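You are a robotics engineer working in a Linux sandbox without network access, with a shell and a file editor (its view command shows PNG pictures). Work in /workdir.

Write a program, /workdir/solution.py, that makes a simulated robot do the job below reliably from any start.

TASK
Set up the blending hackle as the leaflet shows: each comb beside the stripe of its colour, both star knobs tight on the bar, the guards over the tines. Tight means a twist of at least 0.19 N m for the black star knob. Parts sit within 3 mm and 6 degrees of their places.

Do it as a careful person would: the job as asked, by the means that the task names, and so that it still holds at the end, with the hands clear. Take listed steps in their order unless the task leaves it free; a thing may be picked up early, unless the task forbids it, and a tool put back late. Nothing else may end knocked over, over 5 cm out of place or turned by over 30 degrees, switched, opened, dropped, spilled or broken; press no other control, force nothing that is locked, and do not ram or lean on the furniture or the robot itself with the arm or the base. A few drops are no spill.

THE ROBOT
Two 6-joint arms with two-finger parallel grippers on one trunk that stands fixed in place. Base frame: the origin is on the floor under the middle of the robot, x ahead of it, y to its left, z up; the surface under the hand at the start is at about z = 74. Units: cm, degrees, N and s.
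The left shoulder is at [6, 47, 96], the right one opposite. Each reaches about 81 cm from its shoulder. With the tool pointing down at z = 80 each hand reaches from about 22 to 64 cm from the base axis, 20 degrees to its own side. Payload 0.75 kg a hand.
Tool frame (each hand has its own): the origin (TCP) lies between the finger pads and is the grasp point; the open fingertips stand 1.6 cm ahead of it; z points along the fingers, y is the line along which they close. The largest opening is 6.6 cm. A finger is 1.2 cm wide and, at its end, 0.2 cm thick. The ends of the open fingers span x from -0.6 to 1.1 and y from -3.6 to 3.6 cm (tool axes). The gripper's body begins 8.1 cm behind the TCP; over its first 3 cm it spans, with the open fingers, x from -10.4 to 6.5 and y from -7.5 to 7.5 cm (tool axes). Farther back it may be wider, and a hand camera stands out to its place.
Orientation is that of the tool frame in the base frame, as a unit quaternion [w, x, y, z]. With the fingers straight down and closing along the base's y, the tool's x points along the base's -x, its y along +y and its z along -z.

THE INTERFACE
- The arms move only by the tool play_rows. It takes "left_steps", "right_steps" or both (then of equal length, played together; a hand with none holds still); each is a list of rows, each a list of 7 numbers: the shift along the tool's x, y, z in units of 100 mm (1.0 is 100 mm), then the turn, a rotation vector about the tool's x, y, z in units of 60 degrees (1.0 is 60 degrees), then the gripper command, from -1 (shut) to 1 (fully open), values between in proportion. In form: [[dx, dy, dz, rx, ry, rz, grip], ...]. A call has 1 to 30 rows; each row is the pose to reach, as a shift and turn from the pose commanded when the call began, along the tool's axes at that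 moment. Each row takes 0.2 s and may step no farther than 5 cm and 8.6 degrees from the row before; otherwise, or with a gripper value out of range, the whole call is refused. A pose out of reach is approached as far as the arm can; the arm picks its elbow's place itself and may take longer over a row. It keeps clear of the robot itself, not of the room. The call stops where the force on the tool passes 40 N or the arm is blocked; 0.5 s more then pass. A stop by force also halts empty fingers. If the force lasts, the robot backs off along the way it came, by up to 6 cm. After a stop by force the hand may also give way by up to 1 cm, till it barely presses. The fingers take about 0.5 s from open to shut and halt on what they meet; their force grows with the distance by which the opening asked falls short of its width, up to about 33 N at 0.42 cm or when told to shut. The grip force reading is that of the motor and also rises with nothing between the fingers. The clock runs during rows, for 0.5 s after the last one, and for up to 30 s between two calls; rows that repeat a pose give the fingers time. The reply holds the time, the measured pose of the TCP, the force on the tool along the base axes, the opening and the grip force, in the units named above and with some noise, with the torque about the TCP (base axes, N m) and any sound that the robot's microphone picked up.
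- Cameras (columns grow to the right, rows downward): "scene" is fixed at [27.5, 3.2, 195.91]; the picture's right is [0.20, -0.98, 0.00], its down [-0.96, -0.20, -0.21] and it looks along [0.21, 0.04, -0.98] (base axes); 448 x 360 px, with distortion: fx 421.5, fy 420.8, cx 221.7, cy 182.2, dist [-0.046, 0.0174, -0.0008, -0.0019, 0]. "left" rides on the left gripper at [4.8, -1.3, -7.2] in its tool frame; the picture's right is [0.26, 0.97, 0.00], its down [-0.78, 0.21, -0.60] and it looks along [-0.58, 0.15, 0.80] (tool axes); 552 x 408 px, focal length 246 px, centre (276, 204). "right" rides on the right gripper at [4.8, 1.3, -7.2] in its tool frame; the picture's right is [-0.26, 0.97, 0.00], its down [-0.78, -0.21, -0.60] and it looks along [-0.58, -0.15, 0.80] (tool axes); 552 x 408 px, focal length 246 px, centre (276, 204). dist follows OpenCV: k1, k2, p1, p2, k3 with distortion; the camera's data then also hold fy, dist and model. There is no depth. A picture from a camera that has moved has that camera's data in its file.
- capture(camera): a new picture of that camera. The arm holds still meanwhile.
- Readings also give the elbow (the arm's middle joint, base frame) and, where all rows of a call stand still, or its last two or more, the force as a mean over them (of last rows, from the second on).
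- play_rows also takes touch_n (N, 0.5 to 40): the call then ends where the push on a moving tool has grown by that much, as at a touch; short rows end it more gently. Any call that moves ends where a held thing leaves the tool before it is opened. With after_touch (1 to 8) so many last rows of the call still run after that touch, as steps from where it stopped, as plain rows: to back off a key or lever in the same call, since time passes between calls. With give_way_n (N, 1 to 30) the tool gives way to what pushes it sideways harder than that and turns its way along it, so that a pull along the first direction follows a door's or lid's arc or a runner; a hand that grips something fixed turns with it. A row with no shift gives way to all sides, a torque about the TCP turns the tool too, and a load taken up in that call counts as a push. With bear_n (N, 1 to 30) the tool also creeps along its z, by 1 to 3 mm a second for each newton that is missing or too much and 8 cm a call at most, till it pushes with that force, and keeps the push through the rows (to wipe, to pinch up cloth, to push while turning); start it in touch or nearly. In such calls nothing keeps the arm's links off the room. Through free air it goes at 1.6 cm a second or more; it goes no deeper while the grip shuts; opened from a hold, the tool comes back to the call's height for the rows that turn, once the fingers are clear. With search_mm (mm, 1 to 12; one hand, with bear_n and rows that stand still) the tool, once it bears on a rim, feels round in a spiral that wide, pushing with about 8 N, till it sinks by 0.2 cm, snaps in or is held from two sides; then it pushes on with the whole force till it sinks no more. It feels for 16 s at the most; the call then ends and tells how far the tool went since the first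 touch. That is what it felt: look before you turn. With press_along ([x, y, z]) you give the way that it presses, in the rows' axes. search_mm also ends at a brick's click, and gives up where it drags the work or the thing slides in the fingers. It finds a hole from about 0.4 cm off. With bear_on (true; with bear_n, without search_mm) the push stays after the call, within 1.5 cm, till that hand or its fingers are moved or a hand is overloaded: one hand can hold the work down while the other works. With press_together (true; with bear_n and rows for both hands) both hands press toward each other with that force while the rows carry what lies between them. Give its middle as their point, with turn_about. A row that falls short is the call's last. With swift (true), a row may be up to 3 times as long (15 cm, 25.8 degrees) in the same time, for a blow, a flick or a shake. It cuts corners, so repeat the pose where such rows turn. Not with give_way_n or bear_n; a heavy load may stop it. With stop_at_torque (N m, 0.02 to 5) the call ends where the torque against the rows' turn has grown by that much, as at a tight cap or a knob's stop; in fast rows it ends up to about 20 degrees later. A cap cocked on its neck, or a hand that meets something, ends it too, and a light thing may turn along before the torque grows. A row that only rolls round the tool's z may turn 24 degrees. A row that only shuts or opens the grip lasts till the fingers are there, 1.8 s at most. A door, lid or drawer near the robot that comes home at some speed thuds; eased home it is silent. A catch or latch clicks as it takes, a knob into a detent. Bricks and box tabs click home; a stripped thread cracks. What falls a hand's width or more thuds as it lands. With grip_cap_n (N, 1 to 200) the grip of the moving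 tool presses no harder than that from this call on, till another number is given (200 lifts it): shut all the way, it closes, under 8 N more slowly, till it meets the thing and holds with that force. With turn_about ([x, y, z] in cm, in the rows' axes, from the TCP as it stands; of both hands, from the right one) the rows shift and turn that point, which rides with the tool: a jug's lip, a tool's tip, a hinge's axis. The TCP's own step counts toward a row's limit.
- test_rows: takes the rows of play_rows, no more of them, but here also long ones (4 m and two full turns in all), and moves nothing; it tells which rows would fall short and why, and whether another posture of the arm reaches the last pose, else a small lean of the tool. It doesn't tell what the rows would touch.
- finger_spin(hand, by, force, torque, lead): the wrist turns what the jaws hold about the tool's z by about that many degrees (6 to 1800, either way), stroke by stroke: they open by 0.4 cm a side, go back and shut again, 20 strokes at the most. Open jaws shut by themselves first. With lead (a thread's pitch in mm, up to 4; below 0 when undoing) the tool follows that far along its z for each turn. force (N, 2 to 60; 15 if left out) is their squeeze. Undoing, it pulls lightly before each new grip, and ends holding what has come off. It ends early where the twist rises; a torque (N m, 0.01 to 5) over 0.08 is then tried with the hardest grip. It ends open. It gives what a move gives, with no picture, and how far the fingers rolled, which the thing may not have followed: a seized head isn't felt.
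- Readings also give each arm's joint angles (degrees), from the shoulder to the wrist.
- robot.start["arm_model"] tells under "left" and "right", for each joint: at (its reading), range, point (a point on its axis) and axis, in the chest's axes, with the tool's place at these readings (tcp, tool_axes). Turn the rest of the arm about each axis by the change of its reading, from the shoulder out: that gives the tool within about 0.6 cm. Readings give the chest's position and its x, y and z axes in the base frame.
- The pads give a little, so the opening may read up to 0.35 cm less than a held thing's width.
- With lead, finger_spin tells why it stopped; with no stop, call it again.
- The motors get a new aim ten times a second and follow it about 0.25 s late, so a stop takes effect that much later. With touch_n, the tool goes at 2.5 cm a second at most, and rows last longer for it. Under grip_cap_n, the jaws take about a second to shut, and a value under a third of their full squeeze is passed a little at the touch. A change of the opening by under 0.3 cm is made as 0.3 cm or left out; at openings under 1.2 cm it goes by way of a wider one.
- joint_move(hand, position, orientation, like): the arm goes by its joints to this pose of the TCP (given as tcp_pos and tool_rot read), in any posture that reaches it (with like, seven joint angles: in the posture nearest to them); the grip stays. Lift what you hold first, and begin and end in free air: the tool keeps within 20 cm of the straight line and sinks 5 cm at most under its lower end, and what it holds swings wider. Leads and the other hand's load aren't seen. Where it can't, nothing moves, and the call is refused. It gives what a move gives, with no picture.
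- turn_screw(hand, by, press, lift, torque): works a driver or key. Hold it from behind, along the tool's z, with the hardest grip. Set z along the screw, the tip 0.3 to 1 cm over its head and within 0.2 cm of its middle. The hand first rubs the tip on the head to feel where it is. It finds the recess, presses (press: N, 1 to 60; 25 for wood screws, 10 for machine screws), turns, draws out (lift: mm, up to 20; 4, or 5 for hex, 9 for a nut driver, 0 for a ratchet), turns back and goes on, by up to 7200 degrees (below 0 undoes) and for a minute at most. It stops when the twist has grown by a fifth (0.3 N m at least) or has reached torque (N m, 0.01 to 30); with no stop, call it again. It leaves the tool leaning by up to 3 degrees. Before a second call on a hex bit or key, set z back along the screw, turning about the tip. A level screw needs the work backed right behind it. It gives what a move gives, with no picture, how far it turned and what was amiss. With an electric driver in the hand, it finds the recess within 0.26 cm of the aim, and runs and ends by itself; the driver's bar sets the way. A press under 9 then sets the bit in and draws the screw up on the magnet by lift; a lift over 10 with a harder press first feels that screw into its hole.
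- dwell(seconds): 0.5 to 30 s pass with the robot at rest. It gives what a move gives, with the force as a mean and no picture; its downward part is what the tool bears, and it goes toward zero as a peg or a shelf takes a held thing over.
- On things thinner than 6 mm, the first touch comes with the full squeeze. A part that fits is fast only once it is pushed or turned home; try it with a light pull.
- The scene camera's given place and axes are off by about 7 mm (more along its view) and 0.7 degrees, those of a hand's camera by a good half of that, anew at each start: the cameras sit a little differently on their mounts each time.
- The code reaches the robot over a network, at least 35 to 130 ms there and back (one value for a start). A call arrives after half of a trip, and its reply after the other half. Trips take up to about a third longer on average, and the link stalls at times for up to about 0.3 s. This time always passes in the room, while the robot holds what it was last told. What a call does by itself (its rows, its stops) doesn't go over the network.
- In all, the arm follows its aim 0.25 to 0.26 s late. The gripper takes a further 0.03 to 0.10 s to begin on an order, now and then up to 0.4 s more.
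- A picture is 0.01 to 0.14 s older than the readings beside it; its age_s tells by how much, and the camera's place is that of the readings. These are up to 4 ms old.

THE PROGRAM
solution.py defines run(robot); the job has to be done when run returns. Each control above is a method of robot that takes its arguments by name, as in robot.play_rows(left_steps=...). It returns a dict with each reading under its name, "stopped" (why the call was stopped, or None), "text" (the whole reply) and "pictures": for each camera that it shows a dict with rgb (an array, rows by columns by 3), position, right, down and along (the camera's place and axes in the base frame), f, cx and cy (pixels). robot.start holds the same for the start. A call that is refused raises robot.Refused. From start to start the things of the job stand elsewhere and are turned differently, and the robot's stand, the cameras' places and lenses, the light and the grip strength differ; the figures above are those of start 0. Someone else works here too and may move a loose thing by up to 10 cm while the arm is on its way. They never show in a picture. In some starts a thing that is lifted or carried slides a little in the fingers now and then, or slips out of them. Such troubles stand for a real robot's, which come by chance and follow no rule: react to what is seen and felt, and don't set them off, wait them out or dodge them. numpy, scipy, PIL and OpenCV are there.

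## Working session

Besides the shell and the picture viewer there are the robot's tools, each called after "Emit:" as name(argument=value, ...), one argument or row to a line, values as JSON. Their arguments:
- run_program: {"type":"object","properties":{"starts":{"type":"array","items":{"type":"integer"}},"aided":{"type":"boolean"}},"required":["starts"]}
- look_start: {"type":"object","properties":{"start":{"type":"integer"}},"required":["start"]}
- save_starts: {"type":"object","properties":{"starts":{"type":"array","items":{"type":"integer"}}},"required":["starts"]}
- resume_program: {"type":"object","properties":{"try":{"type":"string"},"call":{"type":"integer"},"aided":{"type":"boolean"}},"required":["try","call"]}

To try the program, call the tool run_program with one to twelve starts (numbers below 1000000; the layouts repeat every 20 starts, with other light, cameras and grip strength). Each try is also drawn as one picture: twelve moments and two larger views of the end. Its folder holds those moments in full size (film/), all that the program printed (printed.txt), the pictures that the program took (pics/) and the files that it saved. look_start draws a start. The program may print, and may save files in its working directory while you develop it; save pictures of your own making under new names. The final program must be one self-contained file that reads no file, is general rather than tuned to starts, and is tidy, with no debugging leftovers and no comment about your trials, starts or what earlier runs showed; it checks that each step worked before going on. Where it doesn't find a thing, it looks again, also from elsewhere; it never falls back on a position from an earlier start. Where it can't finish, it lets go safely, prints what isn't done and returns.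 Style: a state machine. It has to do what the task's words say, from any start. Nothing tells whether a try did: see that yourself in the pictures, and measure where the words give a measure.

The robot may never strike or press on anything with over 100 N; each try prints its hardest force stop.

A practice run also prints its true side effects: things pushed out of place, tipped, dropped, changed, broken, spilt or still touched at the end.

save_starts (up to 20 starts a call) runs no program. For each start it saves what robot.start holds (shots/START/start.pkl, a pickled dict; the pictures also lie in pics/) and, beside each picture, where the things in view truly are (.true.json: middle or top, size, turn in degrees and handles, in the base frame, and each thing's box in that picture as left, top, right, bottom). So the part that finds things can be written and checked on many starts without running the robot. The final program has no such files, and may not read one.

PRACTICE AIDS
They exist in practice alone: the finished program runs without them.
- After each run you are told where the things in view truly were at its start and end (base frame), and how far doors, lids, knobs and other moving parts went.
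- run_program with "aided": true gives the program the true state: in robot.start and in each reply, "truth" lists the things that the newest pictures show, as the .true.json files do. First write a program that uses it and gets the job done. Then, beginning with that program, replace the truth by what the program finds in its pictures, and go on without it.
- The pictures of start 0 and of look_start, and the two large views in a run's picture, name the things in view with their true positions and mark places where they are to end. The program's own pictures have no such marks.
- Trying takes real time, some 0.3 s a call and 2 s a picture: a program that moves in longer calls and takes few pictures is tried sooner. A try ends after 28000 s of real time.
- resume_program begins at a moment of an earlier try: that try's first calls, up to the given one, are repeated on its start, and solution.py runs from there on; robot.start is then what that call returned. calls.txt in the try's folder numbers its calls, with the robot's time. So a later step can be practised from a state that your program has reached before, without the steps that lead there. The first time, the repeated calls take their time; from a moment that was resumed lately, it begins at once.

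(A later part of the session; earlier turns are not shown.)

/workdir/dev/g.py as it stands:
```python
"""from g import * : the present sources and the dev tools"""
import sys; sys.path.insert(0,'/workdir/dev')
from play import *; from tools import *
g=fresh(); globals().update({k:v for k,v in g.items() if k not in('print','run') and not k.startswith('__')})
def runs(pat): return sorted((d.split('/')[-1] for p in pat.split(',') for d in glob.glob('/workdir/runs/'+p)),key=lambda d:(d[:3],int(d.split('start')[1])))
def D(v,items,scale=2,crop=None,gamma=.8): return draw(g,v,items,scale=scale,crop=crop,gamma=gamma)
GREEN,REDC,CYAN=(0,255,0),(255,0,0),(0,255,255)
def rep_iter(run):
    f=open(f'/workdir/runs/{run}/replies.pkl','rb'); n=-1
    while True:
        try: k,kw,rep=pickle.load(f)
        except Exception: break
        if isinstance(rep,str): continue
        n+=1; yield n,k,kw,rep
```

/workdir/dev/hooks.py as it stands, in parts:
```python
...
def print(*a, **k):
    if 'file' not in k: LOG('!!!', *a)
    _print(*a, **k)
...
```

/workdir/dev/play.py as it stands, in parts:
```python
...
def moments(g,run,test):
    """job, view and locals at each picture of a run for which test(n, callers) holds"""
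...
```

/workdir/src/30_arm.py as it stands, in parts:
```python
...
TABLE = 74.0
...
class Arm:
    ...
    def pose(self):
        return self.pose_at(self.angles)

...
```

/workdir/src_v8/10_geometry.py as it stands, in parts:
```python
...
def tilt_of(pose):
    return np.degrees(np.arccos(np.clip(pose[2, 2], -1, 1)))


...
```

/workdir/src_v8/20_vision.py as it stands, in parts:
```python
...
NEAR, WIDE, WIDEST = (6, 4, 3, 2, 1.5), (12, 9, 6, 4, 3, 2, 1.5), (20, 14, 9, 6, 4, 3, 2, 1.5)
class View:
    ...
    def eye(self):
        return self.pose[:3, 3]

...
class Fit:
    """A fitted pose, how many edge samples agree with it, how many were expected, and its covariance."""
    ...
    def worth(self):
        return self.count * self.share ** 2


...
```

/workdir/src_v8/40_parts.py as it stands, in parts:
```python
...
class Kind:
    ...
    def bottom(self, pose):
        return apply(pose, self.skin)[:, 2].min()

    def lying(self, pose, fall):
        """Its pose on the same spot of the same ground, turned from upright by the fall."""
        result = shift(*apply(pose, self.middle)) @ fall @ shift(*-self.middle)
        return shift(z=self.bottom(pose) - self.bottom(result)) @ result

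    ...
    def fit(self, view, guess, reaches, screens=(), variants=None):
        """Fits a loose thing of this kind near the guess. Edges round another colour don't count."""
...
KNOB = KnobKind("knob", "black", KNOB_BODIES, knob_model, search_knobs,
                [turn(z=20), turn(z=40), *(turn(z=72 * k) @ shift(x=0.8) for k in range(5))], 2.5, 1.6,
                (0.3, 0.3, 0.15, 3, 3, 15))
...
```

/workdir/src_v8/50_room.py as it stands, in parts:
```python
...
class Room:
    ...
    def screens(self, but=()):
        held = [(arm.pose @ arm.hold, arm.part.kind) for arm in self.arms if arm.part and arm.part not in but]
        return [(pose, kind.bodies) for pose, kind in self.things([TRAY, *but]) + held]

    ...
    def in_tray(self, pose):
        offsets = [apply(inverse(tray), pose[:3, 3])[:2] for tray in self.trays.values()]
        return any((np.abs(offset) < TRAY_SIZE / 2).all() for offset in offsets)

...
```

```bash
cd /workdir && awk '/=== STAGE #349/,/=== SURVEY #364/' runs/041_start514/log.txt | sed 's/  */ /g' | cut -c1-160; grep -B12 "STOP play_rows {}" runs/041_start518/log.txt | sed 's/  */ /g' | cut -c1-170 | tail -14;  grep -B4 "STOP play_rows {}" runs/041_start502/log.txt | sed 's/  */ /g' | cut -c1-170| tail -14; grep -n "ERROR_SIGMA =" -A3 src/30_arm.py; grep -n "def worth" -A4 src/20_vision.py
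```

```text
=== STAGE #349 t546 real 660
 #350 t550 r rows 15 tip [ 29.03 -34.86 106.12] miss [0.03 0.14 0.12] lean 10 w 6.6 F [3.9, 3.0, 0.8] 
 #351 t554 l rows 18 tip [27.58 1.91 78.66] miss [0.12 0.19 0.09] lean 11 w 4.05 F [-1.5, 0.5, 3.3] 
 sight #352l share 0.57 n 47 knob [28.33 2.01 75.87] yaw 46 tilt 1 off [ 0.22 0.25 0.24 0.17 -0.55 1.93]
 #353 grip l 3.9 -> 4.05 0.0
 #354 t561 l rows 6 tip [28.02 2.26 74.23] miss [-0.29 0.24 -0.15] lean 11 w 4.03 F [-4.1, 8.7, 4.7] 
 #355 grip l 0.0 -> 2.45 32.5
 #356 t564 l rows 5 tip [28.27 2.14 77.18] miss [ 0.17 -0.08 -0.05] lean 11 w 2.45 F [0.8, -0.8, -6.5] 
 see_held #357l share 0.69 n 69 knob moved [ 0.04 -0.02 -0.03 -1.24 0.93 -0.4 ]
 #359 t573 l rows 35 tip [31.78 51.48 75.76] miss [ 0.38 -0.28 0.08] lean 11 w 2.45 F [2.7, 0.7, 4.0] 
 see_held #360l share 0.86 n 83 knob moved [ 0.07 -0.03 -0.06 -1.72 0.62 -0.84]
 #361 t576 l rows 5 tip [31.75 51.55 74.18] miss [ 0.34 -0.17 0.12] lean 11 w 2.45 F [-1.7, -3.7, 18.5] push [-2.73 0.97 -2.96] twist 0.07
#362 STOP play_rows {} clock: 576.6
!!! stage: the left arm was stopped: stopped in row 1 (left hand): the force on the tool passed its limit at 46 N (the readings are from after the stop); the co
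=== RECOVER #362 t577 real 696
 #363 grip l 3.9 -> 3.88 0.0
 #364 t579 l rows 5 tip [31.33 51.56 77.57] miss [-0.03 -0.08 -0.17] lean 11 w 3.9 F [-1.5, 1.7, -7.7] 
=== SURVEY #364 t579 real 697
 #73 t150 r rows 19 tip [56.21 -2.59 83.44] miss [ 0.04 -0.17 -0.03] lean 32 w 3.88 F [1.4, 1.0, 3.0] 
 see_block #74r share 0.98 n 148 [47.38 4.96 77.6 ] yaw -27 tilt 0 surprise 0 resid [-0.01 0. 0.01 0.33 0.3 0.06]
 #75 grip r 2.2 -> 2.18 0.0
 #76 t153 r rows 8 tip [58.61 -0.46 78.25] miss [ 0. -0.23 -0.08] lean 32 w 2.18 F [-13.6, -13.0, 2.0] 
 #77 grip r 0.0 -> 0.95 27.0
#78 STOP play_rows {} clock: 155.5
 #78 t156 r rows 3 tip [58.59 -0.6 78.29] miss [-0.02 0.32 -0.05] lean 33 w 0.95 F [-13.0, -11.7, -1.6] push [ 0. 0. -0.] twist 0.02
 #79 t157 r rows 3 tip [58.46 -0.92 78.33] miss [-0.15 0.7 -0. ] lean 33 w 0.99 F [27.5, 25.1, -10.5] push [-2.23 -3.04 5.09] twist 0.22
 #80 t158 r rows 4 tip [58.21 -1.68 78.33] miss [-0.4 0.76 -0. ] lean 32 w 0.99 F [21.5, 21.1, -10.8] push [-8.08 -9.69 10.33] twist 0.13
 #81 t160 r rows 4 tip [57.82 -2.66 78.33] miss [-0.79 0.84 0. ] lean 32 w 0.95 F [17.0, 19.3, -7.0] push [ -7.59 -11.67 8.17] twist 0.14
 #82 t161 r rows 5 tip [57.59 -3.32 78.34] miss [-1.02 1.16 0.01] lean 32 w 0.95 F [13.0, 19.2, -5.5] push [ -4.72 -12.52 6.41] twist 0.16
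 #83 t163 r rows 5 tip [57.55 -3.92 78.34] miss [-1.06 1.22 0.01] lean 32 w 0.95 F [10.5, 21.9, -5.3] push [ -1.75 -13.34 6.77] twist 0.17
 #84 t164 r rows 5 tip [58.62 -5.54 78.73] miss [0.01 0.19 0.4 ] lean 33 w 0.48 F [5.1, 16.7, -5.0] push [ -8.52 -18.89 11.46] twist 0.08
#85 STOP play_rows {} clock: 165.8
 #65 grip l 2.2 -> 2.17 0.1
 #66 t142 l rows 8 tip [58.83 3.46 78.42] miss [-0.08 0.04 0.15] lean 32 w 2.17 F [-13.0, 11.0, 4.8] 
 #67 grip l 0.0 -> 0.94 23.6
 #68 t144 l rows 3 tip [58.87 3.51 78.38] miss [-0.04 -0.6 0.1 ] lean 32 w 0.94 F [23.0, -20.3, -11.6] push [ 5.78 -3.98 -0.32] twist 0.15
#69 STOP play_rows {} clock: 145.4
--
 sight #780r share 0.97 n 147 guard [ 53.6 -37.79 77.78] yaw 167 tilt 1 off [ 0.22 0.01 -0.01 -0.6 0.05 -0.57]
 #781 grip r 2.9 -> 2.88 0.1
 #782 t1411 r rows 6 tip [ 48.27 -36.59 76.05] miss [ 0.02 -0.05 0.06] lean 12 w 2.88 F [-0.6, 0.7, 4.2] 
 #783 grip r 0.0 -> 1.5 24.3
#784 STOP play_rows {} clock: 1414.2
21:ERROR_SIGMA = np.r_[[0.3] * 6, [0.15] * 3, [0.3] * 3, 1, 1, 1, 2.5, 1.5, 2.5, [0.45] * 6, 0.3, 0.3]
22-
23-
24-def hand_pose(point, heading, lean=0.0, towards=None):
255:    def worth(self):
256-        return self.count * self.share ** 2
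257-
258-
259-def fit_pose(views, model, pose, sigma, reaches=NEAR, screens=(), prior=None, contrast=5.0):
```

```bash
cd /workdir && cat > tmp/k1.py <<'E'
import sys; sys.path.insert(0,'/workdir/dev')
from g import *
for run in runs('033*,040*,041*'):
  for j,v,loc in moments(g,run,lambda n,c:c[0]=='sight' and ('knob' in c or 'pass_on' in c)):
    p=loc['part']
    if p is None or p.kind is not KNOB: continue
    sc=j.screens([p]); f=KNOB.fit(v,p.pose,WIDEST,sc)
    if f.share>=.85: continue
    near=f.pose if f.share>.3 else p.pose
    F=[KNOB.fit(v,KNOB.lying(near,x),WIDE,sc,2) for x in [np.eye(4),*KNOB.falls]]+[f]
    s=''
    for nm,lo,hi in (('up',0,25),('side',25,150),('down',150,181)):
        c=[x for x in F if lo<=tilt_of(x.pose)<hi]
        if c: b=max(c,key=Fit.worth); s+=' | %s %.2f w%.1f b%.1f'%(nm,b.share,b.worth(),KNOB.bottom(b.pose)-TABLE-.6*j.in_tray(b.pose))
    print(run[:3],run[-3:],v.n,'prior %3.0f'%tilt_of(p.pose),p.pose[:2,3].round(),s,flush=True)
E
time python tmp/k1.py
```

```text
033 301 19 prior   0 [ 34. -39.]  | up 0.77 w33.8 b-0.1 | side 0.50 w9.2 b-0.2 | down 0.66 w18.1 b0.6
033 301 296 prior   0 [32. 52.]  | up 0.00 w0.0 b-0.1 | side 0.00 w0.0 b-0.1 | down 0.00 w0.0 b-0.1
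033 302 19 prior   0 [ 40. -40.]  | up 0.78 w36.4 b-0.1 | side 0.52 w12.1 b0.1 | down 0.74 w26.2 b0.6
033 302 32 prior   0 [36.  1.]  | up 0.84 w47.0 b0.2 | side 0.63 w22.4 b0.3 | down 0.81 w36.0 b0.8
033 302 404 prior   0 [40. 52.]  | up 0.82 w44.9 b0.0 | side 0.53 w12.9 b-0.1 | down 0.81 w36.0 b0.7
033 303 19 prior   0 [ 35. -43.]  | up 0.00 w0.0 b-0.1 | side 0.00 w0.0 b-0.2 | down 0.00 w0.0 b-0.0
033 303 21 prior   0 [ 42. -44.]  | up 0.76 w35.5 b0.1 | side 0.61 w13.2 b0.1 | down 0.71 w25.5 b0.7
033 303 505 prior   0 [ 52. -41.]  | up 0.74 w32.1 b0.2 | side 0.50 w9.2 b0.0 | down 0.66 w19.7 b0.8
033 304 19 prior   0 [ 45. -43.]  | up 0.18 w0.4 b0.0 | side 0.00 w0.0 b-0.0 | down 0.00 w0.0 b-0.0
033 304 503 prior   0 [ 34. -47.]  | up 0.56 w12.1 b-0.1 | side 0.91 w40.3 b-0.0 | down 0.72 w22.1 b0.4
033 304 505 prior  90 [ 34. -48.]  | up 0.29 w1.9 b-0.1 | side 0.79 w30.6 b-0.1 | down 0.39 w3.7 b0.5
033 304 517 prior  34 [ 44. -52.]  | up 0.84 w45.4 b0.1 | side 0.62 w17.6 b-0.0 | down 0.82 w32.7 b0.7
033 310 19 prior   0 [ 47. -47.]  | up 0.44 w6.6 b0.3 | side 0.61 w17.3 b0.1 | down 0.52 w9.6 b0.8
033 310 21 prior  46 [ 48. -47.]  | up 0.38 w4.1 b0.5 | side 0.54 w13.2 b0.3 | down 0.46 w6.4 b1.1
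033 310 465 prior  46 [ 48. -47.]  | up 0.58 w16.7 b0.3 | side 0.79 w34.8 b-0.0 | down 0.69 w22.5 b0.8
033 311 19 prior   0 [ 34. -46.]  | up 0.81 w39.4 b-0.1 | side 0.55 w13.3 b-0.1 | down 0.48 w8.0 b1.4
033 311 467 prior   0 [ 47. -42.]  | up 0.74 w30.4 b-0.0 | side 0.50 w10.2 b-0.1 | down 0.67 w18.7 b0.6
033 312 19 prior   0 [ 29. -43.]  | up 0.77 w35.5 b0.1 | side 0.53 w13.2 b0.4 | down 0.74 w27.9 b0.7
033 313 19 prior   0 [ 57. -42.]  | up 0.66 w21.5 b0.1 | side 0.47 w7.6 b-0.0 | down 0.67 w18.7 b0.7
033 313 533 prior   0 [ 43. -50.]  | up 0.38 w4.1 b0.8 | side 0.59 w12.5 b0.0 | down 0.38 w3.8 b1.3
033 313 535 prior  46 [ 43. -51.]  | up 0.41 w4.9 b0.0 | side 0.74 w27.0 b0.1 | down 0.45 w5.2 b0.5
033 315 19 prior   0 [ 31. -47.]  | up 0.78 w38.2 b0.1 | side 0.60 w17.9 b-0.1 | down 0.75 w29.5 b0.7
033 315 33 prior   0 [29.  2.]  | up 0.01 w0.0 b0.2 | side 0.03 w0.0 b0.2 | down 0.00 w0.0 b0.2
040 400 19 prior   0 [ 42. -38.]  | up 0.73 w28.8 b-0.0 | side 0.55 w13.3 b0.0 | down 0.70 w22.2 b0.6
040 405 584 prior   0 [ 44. -43.]  | up 0.69 w23.3 b-0.0 | side 0.59 w11.5 b-0.0 | down 0.68 w19.3 b0.6
040 407 19 prior   0 [ 34. -39.]  | up 0.81 w41.1 b-0.1 | side 0.52 w12.3 b-0.2 | down 0.78 w32.2 b0.5
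040 407 670 prior   0 [ 42. -41.]  | up 0.60 w18.1 b-0.0 | side 0.40 w5.0 b0.0 | down 0.36 w2.9 b-1.0
040 408 19 prior   0 [ 42. -44.]  | up 0.80 w36.7 b0.1 | side 0.64 w14.9 b0.1 | down 0.78 w28.8 b0.7
040 409 19 prior   0 [ 34. -44.]  | up 0.83 w43.3 b-0.1 | side 0.58 w16.1 b-0.2 | down 0.80 w33.3 b0.5
040 409 33 prior   0 [28. -2.]  | up 0.02 w0.0 b0.0 | side 0.00 w0.0 b0.0 | down 0.00 w0.0 b0.0
040 409 566 prior   0 [ 42. -43.]  | up 0.66 w24.2 b-0.1 | side 0.52 w8.5 b-0.3 | down 0.56 w12.1 b0.5
040 411 19 prior   0 [ 34. -46.]  | up 0.78 w39.0 b-0.1 | side 0.60 w13.8 b-0.0 | down 0.79 w34.0 b0.5
040 411 491 prior   0 [ 47. -43.]  | up 0.73 w31.3 b-0.1 | side 0.54 w9.9 b0.6 | down 0.66 w19.9 b0.6
040 412 19 prior   0 [ 29. -43.]  | up 0.76 w32.1 b0.2 | side 0.49 w10.0 b0.1 | down 0.74 w26.2 b0.8
040 413 19 prior   0 [ 57. -41.]  | up 0.68 w24.3 b0.2 | side 0.48 w7.8 b-0.0 | down 0.61 w15.4 b0.8
040 413 33 prior   0 [32.  2.]  | up 0.00 w0.0 b0.2 | side 0.00 w0.0 b0.2 | down 0.00 w0.0 b0.2
040 413 555 prior   0 [ 43. -50.]  | up 0.34 w3.0 b0.1 | side 0.81 w37.6 b0.1 | down 0.43 w5.2 b1.0
040 413 557 prior  44 [ 43. -51.]  | up 0.40 w5.0 b0.2 | side 0.77 w30.5 b0.2 | down 0.45 w5.5 b0.7
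040 416 19 prior   0 [ 32. -43.]  | up 0.78 w39.9 b-0.0 | side 0.58 w16.9 b0.2 | down 0.73 w26.2 b0.6
040 416 515 prior   0 [ 49. -41.]  | up 0.55 w13.6 b-0.3 | side 0.86 w52.3 b0.0 | down 0.65 w19.1 b0.3
040 419 19 prior   0 [ 47. -45.]  | up 0.79 w36.6 b0.1 | side 0.58 w11.1 b0.4 | down 0.80 w30.7 b0.6
041 500 32 prior   0 [38.  2.]  | up 0.82 w41.5 b0.1 | side 0.60 w17.9 b0.2 | down 0.78 w29.6 b0.7
041 501 19 prior   0 [ 33. -39.]  | up 0.77 w35.5 b-0.0 | side 0.53 w13.2 b0.3 | down 0.71 w23.9 b0.6
041 502 32 prior   0 [36.  1.]  | up 0.84 w45.4 b0.2 | side 0.55 w13.8 b0.4 | down 0.72 w24.6 b0.9
041 503 19 prior   0 [ 35. -43.]  | up 0.78 w37.3 b0.0 | side 0.56 w10.1 b0.0 | down 0.77 w30.5 b0.7
041 503 507 prior   0 [ 52. -41.]  | up 0.84 w42.6 b0.1 | side 0.55 w12.3 b-0.0 | down 0.85 w39.4 b0.7
041 504 496 prior   0 [ 34. -47.]  | up 0.57 w12.5 b-0.3 | side 0.94 w44.5 b-0.1 | down 0.71 w20.5 b0.4
041 504 498 prior  91 [ 34. -48.]  | up 0.32 w2.5 b0.4 | side 0.82 w33.6 b0.5 | down 0.44 w5.3 b0.9
041 504 511 prior  36 [ 42. -56.]  | up 0.78 w31.3 b0.1 | side 0.57 w12.5 b-0.0 | down 0.73 w22.0 b0.7
041 505 509 prior   0 [ 44. -43.]  | up 0.68 w22.8 b0.1 | side 0.54 w9.2 b-0.0 | down 0.57 w11.8 b0.7
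041 507 32 prior   0 [33.  2.]  | up 0.10 w0.1 b0.5 | side 0.19 w0.4 b-0.8 | down 0.13 w0.1 b0.1
041 510 19 prior   0 [ 47. -47.]  | up 0.35 w3.3 b0.3 | side 0.50 w7.2 b0.5 | down 0.49 w7.8 b0.9
041 510 42 prior   0 [ 47. -47.]  | up 0.36 w3.5 b0.2 | side 0.53 w10.6 b-0.2 | down 0.47 w6.6 b0.8
041 510 516 prior   0 [ 47. -47.]  | up 0.31 w2.2 b0.1 | side 0.47 w7.8 b-0.1 | down 0.45 w5.5 b0.8
041 510 543 prior   0 [ 47. -46.]  | up 0.36 w3.3 b0.1 | side 0.68 w19.3 b0.2 | down 0.44 w4.6 b0.4
041 510 545 prior  48 [ 47. -47.]  | up 0.39 w4.6 b0.1 | side 0.64 w18.6 b0.4 | down 0.46 w6.4 b1.0
041 510 772 prior   0 [ 60. -43.]  | up 0.82 w45.6 b-0.0 | side 0.57 w17.0 b0.2 | down 0.81 w38.5 b0.6
041 514 33 prior   0 [28.  2.]  | up 0.77 w33.0 b-0.0 | side 0.57 w14.8 b0.2 | down 0.83 w37.3 b0.6
041 514 39 prior 179 [28.  2.]  | up 0.83 w40.7 b-0.2 | side 0.63 w15.4 b-0.5 | down 0.53 w8.9 b-0.2
041 514 352 prior   1 [28.  2.]  | up 0.57 w15.4 b0.1 | side 0.38 w5.5 b2.1 | down 0.52 w9.6 b0.8
real	2m53.293s
user	2m47.717s
sys	0m3.090s
```

```bash
cd /workdir && grep -E "^===|!!!|sight|LOWER" runs/041_start517/log.txt | grep -v "CHOOSE\|TOW\|STAGE\|knob" | sed 's/  */ /g; s/ real.*//' | cut -c1-130 | awk '/=== BAR/{exit} 1' | tail -n +3; awk '/!!! comb/{exit} /=== COMB/{n=0} {a[n++]=$0} END{for(i=0;i<n;i++)print a[i]}' runs/041_start517/log.txt | grep -v see_block | sed 's/  */ /g' | cut -c1-150 | head -32
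```

```text
=== COMB #97 t188
 sight #99l share 0.92 n 61 blue comb [53.26 26.25 80.87] yaw 94 tilt 1 off [ 0.07 0.01 -0.31 0.69 0.93 -1.09]
 lower LOWER blue comb attempt 4 [ 0.23 -0.07 0.16]
=== COMB #159 t254
 sight #161l share 0.98 n 58 blue comb [50.5 19.39 80.95] yaw 72 tilt 1 off [ 0.03 -0.08 0.03 0.84 0.64 -0.5 ]
 lower LOWER blue comb attempt 0 [-0.08 0.14 0.21]
=== COMB #184 t288
 sight #186l share 0.85 n 47 blue comb [68.29 33.46 81.36] yaw 99 tilt 1 off [ 0.02 -0.04 0.12 -1.29 -0.75 -2.86]
 lower LOWER blue comb attempt 0 [ 0.07 -0.05 0.07]
=== COMB #203 t318
 sight #205l share 0.87 n 52 blue comb [66.51 23.11 81. ] yaw 122 tilt 1 off [-0.15 -0.26 -0.34 -0.31 0.94 -0.71]
 lower LOWER blue comb attempt 0 [ 0.06 -0.01 0.2 ]
=== COMB #223 t349
 sight #225l share 0.97 n 65 red comb [47.75 28.46 81.01] yaw 66 tilt 1 off [ 0.02 -0.22 -0.08 0.73 -0.15 0.84]
 lower LOWER red comb attempt 10 [-0.09 0.06 1.56]
!!! comb: the red comb does not go into its place
=== RECOVER #356 t502
=== SURVEY #361 t514
=== COMB #388 t555
 sight #391l share 0.95 n 63 red comb [47.29 28.71 80.95] yaw 66 tilt 1 off [ 0.07 0.67 0.24 -0.85 -0.55 -1.04]
 lower LOWER red comb attempt 10 [-0.04 0.2 2.01]
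!!! comb: the red comb does not go into its place
=== RECOVER #479 t676
=== SURVEY #485 t692
=== COMB #512 t731
 sight #515l share 0.97 n 61 red comb [47.43 28.47 80.98] yaw 65 tilt 1 off [ 0.36 0.39 -0.14 -0.72 -0.81 -3.44]
 lower LOWER red comb attempt 8 [0.05 0.03 0.35]
=== COMB #609 t859
 sight #611l share 0.95 n 59 red comb [56.8 34.08 80.82] yaw 14 tilt 1 off [-0.44 0.43 -0.01 -0.55 -0.97 0.73]
 lower LOWER red comb attempt 0 [-0.06 -0. -0.07]
=== COMB #627 t889
 sight #629l share 0.95 n 56 red comb [60.11 27.53 81.07] yaw 115 tilt 1 off [ 0.5 0.53 -0.18 0.37 0.43 -2.08]
 lower LOWER red comb attempt 1 [-0.09 -0.01 -0.1 ]
=== COMB #658 t926
 sight #660l share 0.97 n 57 red comb [57.3 18.53 81.15] yaw 94 tilt 0 off [-0. 0.29 0.23 0.34 0.16 -0.08]
 lower LOWER red comb attempt 0 [ 0.1 -0.09 0.07]
=== COMB #223 t349 real 429
 #224 t352 l rows 13 tip [48.76 31.11 85.19] miss [0.17 0.28 0.26] lean 34 w 4.0 F [2.6, -0.4, 4.2] 
 sight #225l share 0.97 n 65 red comb [47.75 28.46 81.01] yaw 66 tilt 1 off [ 0.02 -0.22 -0.08 0.73 -0.15 0.84]
 #226 grip l 1.6 -> 1.6 0.0
 #227 t356 l rows 8 tip [47.79 28.43 81.31] miss [ 0.04 -0.03 0.19] lean 34 w 1.6 F [2.4, 0.7, 3.2] 
 #228 grip l 0.0 -> 0.18 33.1
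 #229 t358 l rows 5 tip [47.68 28.39 83.76] miss [-0.14 -0.02 -0.41] lean 34 w 0.18 F [1.5, -0.8, -5.5] 
 see_held #230l share 0.87 n 68 red comb moved [ 0.06 -0.01 0.09 0.3 0.05 0.15]
 #231 t364 l rows 24 tip [ 41.18 -10.54 94.57] miss [ 0.12 0.17 -0.11] lean 36 w 0.18 F [-12.5, 16.8, -3.6] 
 see_held #232l share 0.86 n 61 red comb moved [0. 0. 0. 0. 0. 0.]
 aim #232l MISS [ 0.36 0.21 11.22]
 #233 t368 l rows 9 tip [ 41.1 -11.59 85.55] miss [ 0.06 -0.02 -0.05] lean 32 w 0.18 F [-12.8, 18.3, -0.2] 
 see_held #234l share 0.61 n 31 red comb moved [-0. 0.01 -0.01 0.18 0.02 0.89]
 aim #234l MISS [ 0.26 -0.3 2.18]
 #235 t370 l rows 3 tip [ 40.95 -11.62 84.68] miss [-0.06 -0.01 -0.2 ] lean 32 w 0.18 F [4.5, -6.8, 2.7] 
 see_held #236l share 0.61 n 43 red comb moved [-0. -0. -0.05 -0.23 0.08 0.14]
 aim #236l MISS [ 0.17 -0.28 1.3 ]
 #237 t372 l rows 2 tip [ 40.9 -11.65 84.85] miss [-0.12 -0. -0.04] lean 32 w 0.18 F [-12.9, 18.2, -0.9] 
 see_held #238l share 0.63 n 45 red comb moved [-0. -0.01 -0.02 -0.09 0.02 0.02]
 aim #238l MISS [ 0.05 -0.32 1.47]
 #239 t373 l rows 2 tip [ 41.09 -11.69 84.99] miss [ 0.07 -0.05 0.1 ] lean 32 w 0.18 F [15.9, -20.9, -2.2] 
 see_held #240l share 0.57 n 31 red comb moved [-0.01 -0.01 -0.04 -0.18 -0.07 -0.07]
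 aim #240l MISS [ 0.26 -0.38 1.6 ]
 #241 t375 l rows 2 tip [ 41.01 -11.78 85.06] miss [-0.02 -0.15 0.15] lean 32 w 0.18 F [13.5, -19.0, -1.8] 
 see_held #242l share 0.53 n 29 red comb moved [-0. -0.01 -0.02 -0.21 -0.1 -0.2 ]
 aim #242l MISS [ 0.17 -0.47 1.69]
 #243 t377 l rows 2 tip [ 41.09 -11.68 85.09] miss [ 0.05 -0.02 0.22] lean 32 w 0.18 F [5.4, -8.3, -2.4] 
 #244 t379 l rows 6 tip [ 41.25 -11.73 84.23] miss [ 0.21 -0.07 1.05] lean 32 w 0.18 F [1.6, -1.6, 7.4] push [ 0.25 -0.88 -1.24] twist 0.06
 #245 t380 l rows 4 tip [ 41.06 -11.55 85.44] miss [ 0.02 0.11 -0.04] lean 32 w 0.18 F [15.3, -21.6, -3.5] 
 see_held #246l share 0.53 n 32 red comb moved [ 0.01 0.06 -0.03 0.79 -0.37 0.17]
 aim #246l MISS [ 0.03 -0.18 2.04]
 #247 t382 l rows 3 tip [ 41.1 -11.53 84.94] miss [-0. 0.11 0.04] lean 31 w 0.18 F [-12.7, 18.4, -0.5] 
```

```bash
cd /workdir && wc -l src/*.py && cat src/30_arm.py
```

```text
   131 src/10_geometry.py
   295 src/20_vision.py
   406 src/30_arm.py
   440 src/40_parts.py
   194 src/50_room.py
    92 src/60_tow.py
   430 src/70_hands.py
   456 src/90_job.py
  2444 total


# ------------------------------------------------------------------ the arms

SHOULDER = np.array([6.0, 47.0, 96.0])
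UPPER_ARM, ELBOW_SET, FOREARM, HAND = 30.0, 5.955, 30.0, 19.97
JOINT_LOW = np.array([-170, -45, 33, -115, 14, -168])
JOINT_HIGH = np.array([170, 66, 150, 115, 122, 168])
STIFFNESS = np.array([1.2, 4.0, 5.0, 0.8, 2.5, 0.15])  # N m a degree
OPEN = 6.6
LEANS = (-38.0, 50.0)  # within these the hand keeps off the table; above zero the camera is on the low side
TABLE = 74.0
DOWN = np.diag([-1.0, 1.0, -1.0, 1.0])
TIPS = shift(0.47, 0.0, 1.6)
CAMERAS = {
    "left": frame([[0.2563, -0.7758, -0.5765], [0.9666, 0.2055, 0.1531], [0, -0.5965, 0.8026]], [4.858, -1.2, -7.138]),
    "right": frame([[-0.2562, -0.7756, -0.5769], [0.9666, -0.2054, -0.1531], [0, -0.5969, 0.8024]],
                   [4.865, 1.263, -7.223]),
}
# How far the terms of an arm's error model may stray: base, flange, joint zeros, waves of the big joints, links.
ERROR_SIGMA = np.r_[[0.3] * 6, [0.15] * 3, [0.3] * 3, 1, 1, 1, 2.5, 1.5, 2.5, [0.45] * 6, 0.3, 0.3]


def hand_pose(point, heading, lean=0.0, towards=None):
    """The tool with its fingertips at the point, its camera facing the heading and its fingers leaning.

    They point away from the wrist towards the heading, unless another bearing is given."""
    towards = heading if towards is None else towards
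    return shift(*point) @ turn(z=towards) @ turn(y=-lean) @ turn(z=heading - towards) @ DOWN @ inverse(TIPS)


def forward(shoulder, angles, stretch=(0.0, 0.0)):
    waist, lift, elbow, roll, pitch, spin = angles
    return (shift(*shoulder) @ turn(z=waist) @ turn(y=lift) @ shift(ELBOW_SET, 0, UPPER_ARM + stretch[0])
            @ turn(y=elbow) @ shift(z=FOREARM + stretch[1]) @ turn(z=roll) @ turn(y=pitch) @ turn(z=spin)
            @ shift(z=HAND))


def backward(shoulder, pose):
    """The joint angles for a tool pose; for one out of reach, those of the straight arm."""
    wrist = pose[:3, 3] - HAND * pose[:3, 2] - shoulder
    upper, span = np.hypot(UPPER_ARM, ELBOW_SET), np.linalg.norm(wrist)
    bend = np.arctan2(ELBOW_SET, UPPER_ARM)
    cosines = (upper ** 2 + span ** 2 - FOREARM ** 2) / (2 * upper * span), \
        (span ** 2 - upper ** 2 - FOREARM ** 2) / (2 * upper * FOREARM)
    inner, outer = np.arccos(np.clip(cosines, -1, 1))
    waist, lift, elbow = np.degrees([np.arctan2(wrist[1], wrist[0]),
                                     np.arctan2(np.hypot(*wrist[:2]), wrist[2]) - inner - bend, outer + bend])
    rest = (turn(z=waist) @ turn(y=lift + elbow))[:3, :3].T @ pose[:3, :3]
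    roll, spin = np.arctan2(rest[1, 2], rest[0, 2]), np.arctan2(rest[2, 1], -rest[2, 0])
    return np.r_[waist, lift, elbow, np.degrees([roll, np.arccos(np.clip(rest[2, 2], -1, 1)), spin])]


def in_range(angles, spare=0.0):
    return bool(((angles > JOINT_LOW - spare) & (angles < JOINT_HIGH + spare)).all())


def finger_rows(width):
    """Samples along the dark outline of the two open fingertips."""
    rows = []
    for side in (1, -1):
        front = np.array([0.964, side * (width / 2 + 0.031), 1.672])
        rear = np.array([-0.016, side * (width / 2 - 0.019), 1.555])
        for a, b, outward in ((front, front + [0.609, side * 1.275, -3], [1, 0, 0.6]), (front, rear, [0, -side, 0.5]),
                              (rear, rear + [-1.053, side * 0.285, -3], [-0.3, -side, 0])):
            rows.append(edge_rows(a, b, outward, -GREY, CAMERAS["left"][:3, 3], spacing=0.01))
    return np.vstack(rows)


def finger_body(side, levels):
    return Convex([[x, side * y, z] for z, xs, ys in levels for x in xs for y in ys])


FINGERS = {side: [finger_body(side, [(1.72, (-0.08, 1.02), (-0.05, 0.1)), (-4.2, (-2.15, 2.25), (0.45, 2.6))]),
                  finger_body(side, [(-4.05, (-2.1, 2.35), (0.4, 2.5)), (-4.7, (-2.3, 3.0), (0.4, 2.65)),
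                                     (-6.2, (-2.8, 2.95), (0.4, 2.75))])] for side in (1, -1)}
PALM, WRIST = box(16.9, 15, -18, -8.1, x=-1.95), prism(5.5, -24, -18, 8)


def finger_screens(pose, width):
    return [(pose @ shift(y=side * width / 2), bodies) for side, bodies in FINGERS.items()]


class Trouble(Exception):
    """A step did not work."""


class Rethink(Trouble):
    """A part was seen to lie otherwise than the step had reckoned with."""


class Arm:
    """One arm. Its poses are those of the real fingers: the motor readings corrected by an error model."""

    def __init__(self, robot, name):
        self.robot, self.name = robot, name
        self.side = 1 if name == "left" else -1
        self.shoulder = SHOULDER * [1, self.side, 1]
        self.errors = np.zeros(len(ERROR_SIGMA))
        self.mount = CAMERAS[name]
        self.gains = np.ones(3)
        self.opening = OPEN
        self.part = self.hold = self.taken = None  # what it holds; how that lies in it now, and did at first
        self.read(robot.start)
        self.resume()

    def read(self, reply):
        w, x, y, z = reply[self.name + "_tool_rot"]
        joints = np.delete(reply[self.name + "_joint angles"], 2) * [-self.side, 1, 1, -self.side, 1, -self.side]
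        axes = Rotation.from_quat([x, y, z, w]).as_matrix() + forward(self.shoulder, joints)[:3, :3]
        self.angles = backward(self.shoulder, frame(axes, reply[self.name + "_tcp_pos"]))
        self.width = reply[self.name + "_grip_width"]
        self.reply = reply

    def pose_at(self, angles, errors=None):
        errors = self.errors if errors is None else errors
        wave = np.radians(2 * (angles[:3] - [-35 * self.side, 35, 70]))
        swing = errors[18:21] * np.sin(wave) + errors[21:24] * (np.cos(wave) - 1)
        angles = angles + errors[12:18] + np.r_[swing, 0, 0, 0]
        base = moved(shift(*self.shoulder), errors[:6])
        return moved(base @ forward(np.zeros(3), angles, errors[24:26]), errors[6:12])

    @property
    def pose(self):
        return self.pose_at(self.angles)

    @property
    def tips(self):
        return (self.pose @ TIPS)[:3, 3]

    def solve(self, pose):
        """The joint angles that put the real fingers at this pose."""
        ideal = angles = backward(self.shoulder, pose)
        aim = pose
        for _ in range(3):
            aim = pose @ inverse(self.pose_at(angles)) @ forward(self.shoulder, angles)
            angles = backward(self.shoulder, aim)
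        angles[5] = ideal[5] + wrap(angles[5] - ideal[5])
        return angles

    def reaches(self, pose):
        return in_range(self.solve(pose))

    def nearest(self, pose):
        """The pose, tipped about the fingertips towards the shoulder as far as the arm's length needs."""
        tips = (pose @ TIPS)[:3, 3]
        radial = flat(*tips, self.bearing(tips))
        for lean in range(40):
            tipped = radial @ turn(y=-lean) @ inverse(radial) @ pose
            if self.solve(tipped)[2] > JOINT_LOW[2] + 1:
                break
        return tipped

    def swung(self, point, offset):
        """The pose, turned about the wrist so that a point of the tool shifts by a small offset."""
        wrist = apply(self.pose, [0, 0, -HAND])
        lever = apply(self.pose, point) - wrist
        return shift(*wrist) @ turn(*np.degrees(np.cross(lever, offset) / (lever @ lever))) @ shift(*-wrist) @ self.pose

    def bearing(self, point):
        return np.degrees(np.arctan2(point[1] - self.shoulder[1], point[0] - self.shoulder[0]))

    def distance(self, point):
        return np.linalg.norm(point[:2] - self.shoulder[:2])

    def slack(self, angles):
        """How far each joint sags under its order, and how far friction lets it trail."""
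        lift, fore = np.radians([angles[1], angles[1] + angles[2]])
        load = 5.4 * np.sin(lift + 0.17) + 2.9 * np.sin(fore)
        return (np.array([0, 0.2 + 0.14 * load, 0.35, 0, 0, 0]),
                np.array([0.06, 0.16 + 0.095 * abs(load), 0.2, 0.06, 0.06, 0.06]))

    def levers(self, angles):
        """For each joint, its torque for a unit force on the fingertips along each of the base axes."""
        steps = np.r_[np.zeros((1, 6)), 1e-3 * np.eye(6)]
        tips = [(forward(self.shoulder, angles + step) @ TIPS)[:3, 3] for step in steps]
        return np.degrees(np.array(tips[1:]) - tips[0]) * 10

    def order_for(self, angles, way, push=None):
        sag, trail = self.slack(angles)
        strain = 0 if push is None else self.levers(angles) @ push / STIFFNESS
        return forward(self.shoulder, angles - sag + way * trail + strain)

    def push(self):
        """The force of the fingertips, told by how far the joints stay from their orders."""
        sag, trail = self.slack(self.angles)
        strain = backward(self.shoulder, self.aim) + sag - self.way * trail - self.angles
        weight = 1 / (0.15 + 0.3 * trail[:5]) / STIFFNESS[:5]
        return np.linalg.lstsq(self.levers(self.angles)[:5] * weight[:, None],
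                               (strain * STIFFNESS)[:5] * weight, rcond=None)[0]

    def twist(self):
        """The torque about the fingers' direction, in N m."""
        return abs(self.pose[:3, 2] @ self.reply[self.name + "_torque"])

    def resume(self):
        """Takes up from the readings after the robot has moved or stopped by itself."""
        self.way, self.drawn = np.zeros(6), False
        self.aim = self.order_for(self.angles, self.way)

    def orders(self, path, push):
        """The orders that lead the joints along a path, each joint with the lead that its friction needs."""
        orders, before, turned = [], self.angles, self.angles[1]
        for angles in path:
            moving = np.abs(angles - before) > 0.04
            if moving[1] and (angles[1] - before[1]) * self.way[1] <= 0:
                turned = before[1]
            self.way = np.where(moving, np.sign(angles - before), self.way)
            before = np.where(moving, angles, before)
            orders.append(self.order_for(angles, self.way, push))
        self.drawn = abs(before[1] - turned) >= min(2.5, np.ptp(np.r_[self.angles[1], path[:, 1]]) / 2)
        return orders

    def settle(self):
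        """Reckons from the readings after a free move where the motors' aim really is. Tells whether it arrived.

        A shoulder that turned back at the very end may have stuck anywhere within its friction."""
        ways = [self.way] if self.drawn else [np.r_[self.way[0], way, self.way[2:]] for way in np.linspace(-1, 1, 9)]
        drifts = np.array([difference(self.aim, self.order_for(self.angles, way)) for way in ways])
        sizes = np.linalg.norm(drifts[:, :3], axis=1)
        if sizes.min() > 1.6:
            return False
        self.way = ways[sizes.argmin()]
        self.aim = moved(self.aim, drifts[sizes.argmin()] * (1.0 if sizes.min() > 0.5 else 0.6))
        return True

    def route(self, stations, speed=3.5, straight=True):
        """Joint angles for rows through the stations, at a speed in cm a row, slowing down at the end."""
        dense, last = [self.angles], self.pose
        for station in stations:
            step = difference(last, station)
            count = int(max(np.linalg.norm(step[:3]) / 2, np.linalg.norm(step[3:]) / 6)) + 1
            if straight:
                dense += [self.solve(moved(last, step * k / count)) for k in range(1, count + 1)]
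            else:
                dense += list(np.linspace(dense[-1], self.solve(station), count + 1)[1:])
            last = station
        dense = np.array(dense)
        if not in_range(dense[-1], 3.5):
            raise Trouble(f"the {self.name} hand can't reach there")
        poses = [forward(self.shoulder, angles) for angles in dense]
        steps = np.array([difference(a, b) for a, b in zip(poses, poses[1:])])
        lengths = np.maximum(np.linalg.norm(steps[:, :3], axis=1), np.linalg.norm(steps[:, 3:], axis=1) / 2.2)
        marks = np.r_[0, np.cumsum(np.maximum(lengths, 0.25 * np.abs(np.diff(dense, axis=0)).max(1)) + 1e-6)]
        stops, pace = [marks[-1]], min(speed, 0.12)
        while stops[-1] - pace > 0:
            stops.append(stops[-1] - pace)
            pace = min(speed, 2.5 * pace)
        return np.array([[np.interp(stop, marks, joint) for joint in dense.T] for stop in stops[::-1]])

    def go(self, *stations, speed=3.5, straight=True, **options):
        return drive({self: self.route(stations, speed, straight)}, **options)

    def feel(self):
        """Lets the robot feel round with the held part, pressing down, till that sinks.

        A search that runs out leaves the motors' aim unknown, so it is ended with a stop by touch."""
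        down = -self.pose[2, :3]
        unknown = play([{self: self.aim}] * 2, True, bear_n=8, search_mm=4, press_along=down.tolist())
        self.resume()
        if unknown and self.go(shift(z=-2.5) @ self.pose, speed=0.2, free=False, may_stop=True, touch_n=1):
            raise Trouble(f"the {self.name} hand feels nothing under it")

    def view(self, picture=None):
        picture = picture or self.robot.capture(camera=self.name)["pictures"][self.name]
        view = View(picture, self.pose @ self.mount, self.gains)
        view.arm, view.angles = self, self.angles
        view.screens = finger_screens(self.pose, self.width)
        return view

    def outlook(self, pose):
        """What the camera would have in sight with the open hand at this pose."""
        view = View(self.robot.start["pictures"][self.name], pose @ self.mount)
        view.screens = finger_screens(pose, OPEN)
        return view

    def balance(self, view):
        """Sets the camera's gains so that the table has its usual colour."""
        pixels = view.project(np.dstack([Plan((33, -45), (62, 45), 0.5).grid, np.full((58, 180), TABLE)]))
        colours = view.sample(cv2.blur(view.rgb, (5, 5)), pixels)[view.inside(pixels)] + 1
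        logs = np.log(colours)
        warm, green = logs[:, 0] - logs[:, 2], logs[:, 1] - (logs[:, 0] + logs[:, 2]) / 2
        table = (np.abs(warm - 0.08) < 0.2) & (green > 0.06) & (colours[:, 1] > 60)
        if table.sum() > 200:
            change = np.array([132, 142, 127]) / np.median(colours[table], 0)
            self.gains = self.gains * change
            view.rgb, view.shades = np.minimum(view.rgb * change, 255 * self.gains.min()).astype(np.float32), {}

    def find_fingers(self, picture):
        """Measures the camera's place on the gripper from the open fingers in its picture."""
        rows = finger_rows(self.width)
        fit = fit_pose([View(picture, CAMERAS[self.name])], lambda eye: rows, np.eye(4), [0.35] * 3 + [0.25] * 3,
                       (24, 24, 16, 10, 6, 4, 3, 2))
        self.mount = inverse(fit.pose) @ CAMERAS[self.name]
        return fit.share > 0.8


def drive(paths, free=True, push=None, may_stop=False, **options):
    """Leads arms along paths of joint angles, all at once. Tells whether they got through.

    A free move is to touch nothing, and backs off if it does; push is the force that the fingertips are to exert."""
    count = max(len(path) for path in paths.values())
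    orders = {}
    for arm, path in paths.items():
        marks = np.linspace(len(path), 1, count)[::-1] - 1
        orders[arm] = [arm.aim] + arm.orders(np.transpose([np.interp(marks, range(len(path)), joint)
                                                           for joint in np.transpose(path)]), push)
    rows = []
    for index in range(count):
        steps = {arm: difference(*poses[index:index + 2]) for arm, poses in orders.items()}
        parts = 1 + int(max(max(np.linalg.norm(step[:3]) / 4.7, np.linalg.norm(step[3:]) / 8.4)
                            for step in steps.values()))
        rows += [{arm: moved(orders[arm][index], step * k / parts) for arm, step in steps.items()}
                 for k in range(1, parts + 1)]
    done = all(play(rows[first:first + 30], may_stop, **options) for first in range(0, len(rows), 30))
    hindered = [arm.name for arm in paths if done and free and not arm.settle()]
    if hindered:
        play(rows[:-8:-1], may_stop=True)
        for arm in paths:
            arm.resume()
        raise Trouble(f"something is in the {hindered[0]} hand's way")
    return done


def grip(arms, opening):
    for arm in arms:
        arm.opening = opening
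    play([{arm: arm.aim for arm in arms}] * 2)


def play(rows, may_stop=False, **options):
    """Sends rows, each an order for the same arms, to the motors."""
    for arm in rows[0]:
        jaws = float(np.clip(2 * arm.opening / OPEN - 1, -1, 1))
        options[arm.name + "_steps"] = [(difference(arm.aim, row[arm]) / [10, 10, 10, 60, 60, 60]).tolist() + [jaws]
                                        for row in rows]
    reply = arm.robot.play_rows(**options)
    for arm, order in rows[-1].items():
        arm.read(reply)
        arm.aim = order
        if reply["stopped"]:
            arm.resume()
    if reply["stopped"] and not may_stop:
        raise Trouble(f"the {arm.name} arm was stopped: {reply['stopped']}")
    return not reply["stopped"]


class Calibration:
    """A Kalman filter over both arms' error models and the places of the things that lie flat on the table."""

    def __init__(self, arms):
        self.arms = arms
        self.values = np.zeros(2 * len(ERROR_SIGMA))
        self.covariance = np.diag(np.tile(ERROR_SIGMA, 2) ** 2)
        self.marks = {}

    def add(self, name, pose):
        """Starts a landmark anew near this pose."""
        if name not in self.marks:
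            self.marks[name] = len(self.values), pose[2, 3]
            self.values, self.covariance = np.pad(self.values, (0, 3)), np.pad(self.covariance, (0, 3))
        own = slice(self.marks[name][0], self.marks[name][0] + 3)
        self.values[own] = pose[0, 3], pose[1, 3], yaw_of(pose)
        self.covariance[own], self.covariance[:, own] = 0, 0
        self.covariance[own, own] = np.diag([10.0, 10.0, 20.0]) ** 2

    def loosen(self, name, cm, degrees):
        """Allows for a landmark having crept."""
        own = self.marks[name][0] + np.arange(3)
        self.covariance[own, own] += np.square([cm, cm, degrees])

    def place(self, name, values=None):
        first, height = self.marks[name]
        x, y, yaw = (self.values if values is None else values)[first:first + 3]
        return flat(x, y, height, yaw)

    def update(self, name, view, fit):
        """Takes in a sighting of a landmark, and puts the view's camera where the new model has it."""
        arm, size = view.arm, len(ERROR_SIGMA)
        seen = inverse(view.pose) @ fit.pose
        own = size * self.arms.index(arm) + np.arange(size)
        used = np.r_[own, self.marks[name][0] + np.arange(3)]
        noise = 4 * fit.covariance + np.diag([0.1, 0.1, 0.15, 0.8, 0.8, 0.3]) ** 2

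        def misfit(values):
            return difference(self.place(name, values), arm.pose_at(view.angles, values[own]) @ arm.mount @ seen)

        for fresh in (False, True):
            values = self.values
            for _ in range(2):
                slopes, now = np.zeros((6, len(values))), misfit(values)
                slopes[:, used] = np.array([misfit(values + 1e-3 * step) - now
                                            for step in np.eye(len(values))[used]]).T * 1e3
                surprise = now + slopes @ (self.values - values)
                weight = np.linalg.inv(slopes @ self.covariance @ slopes.T + noise)
                gain = self.covariance @ slopes.T @ weight
                values = self.values - gain @ surprise
            if surprise @ weight @ surprise < 30:
                self.values, self.covariance = values, self.covariance - gain @ slopes @ self.covariance
                break
            if not fresh:
                self.add(name, flat(*fit.pose[:2, 3], self.marks[name][1], yaw_of(fit.pose)))
        for number, each in enumerate(self.arms):
            each.errors = self.values[size * number:size * (number + 1)].copy()
        view.move_to(arm.pose_at(view.angles) @ arm.mount)
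        return view.pose @ seen
```

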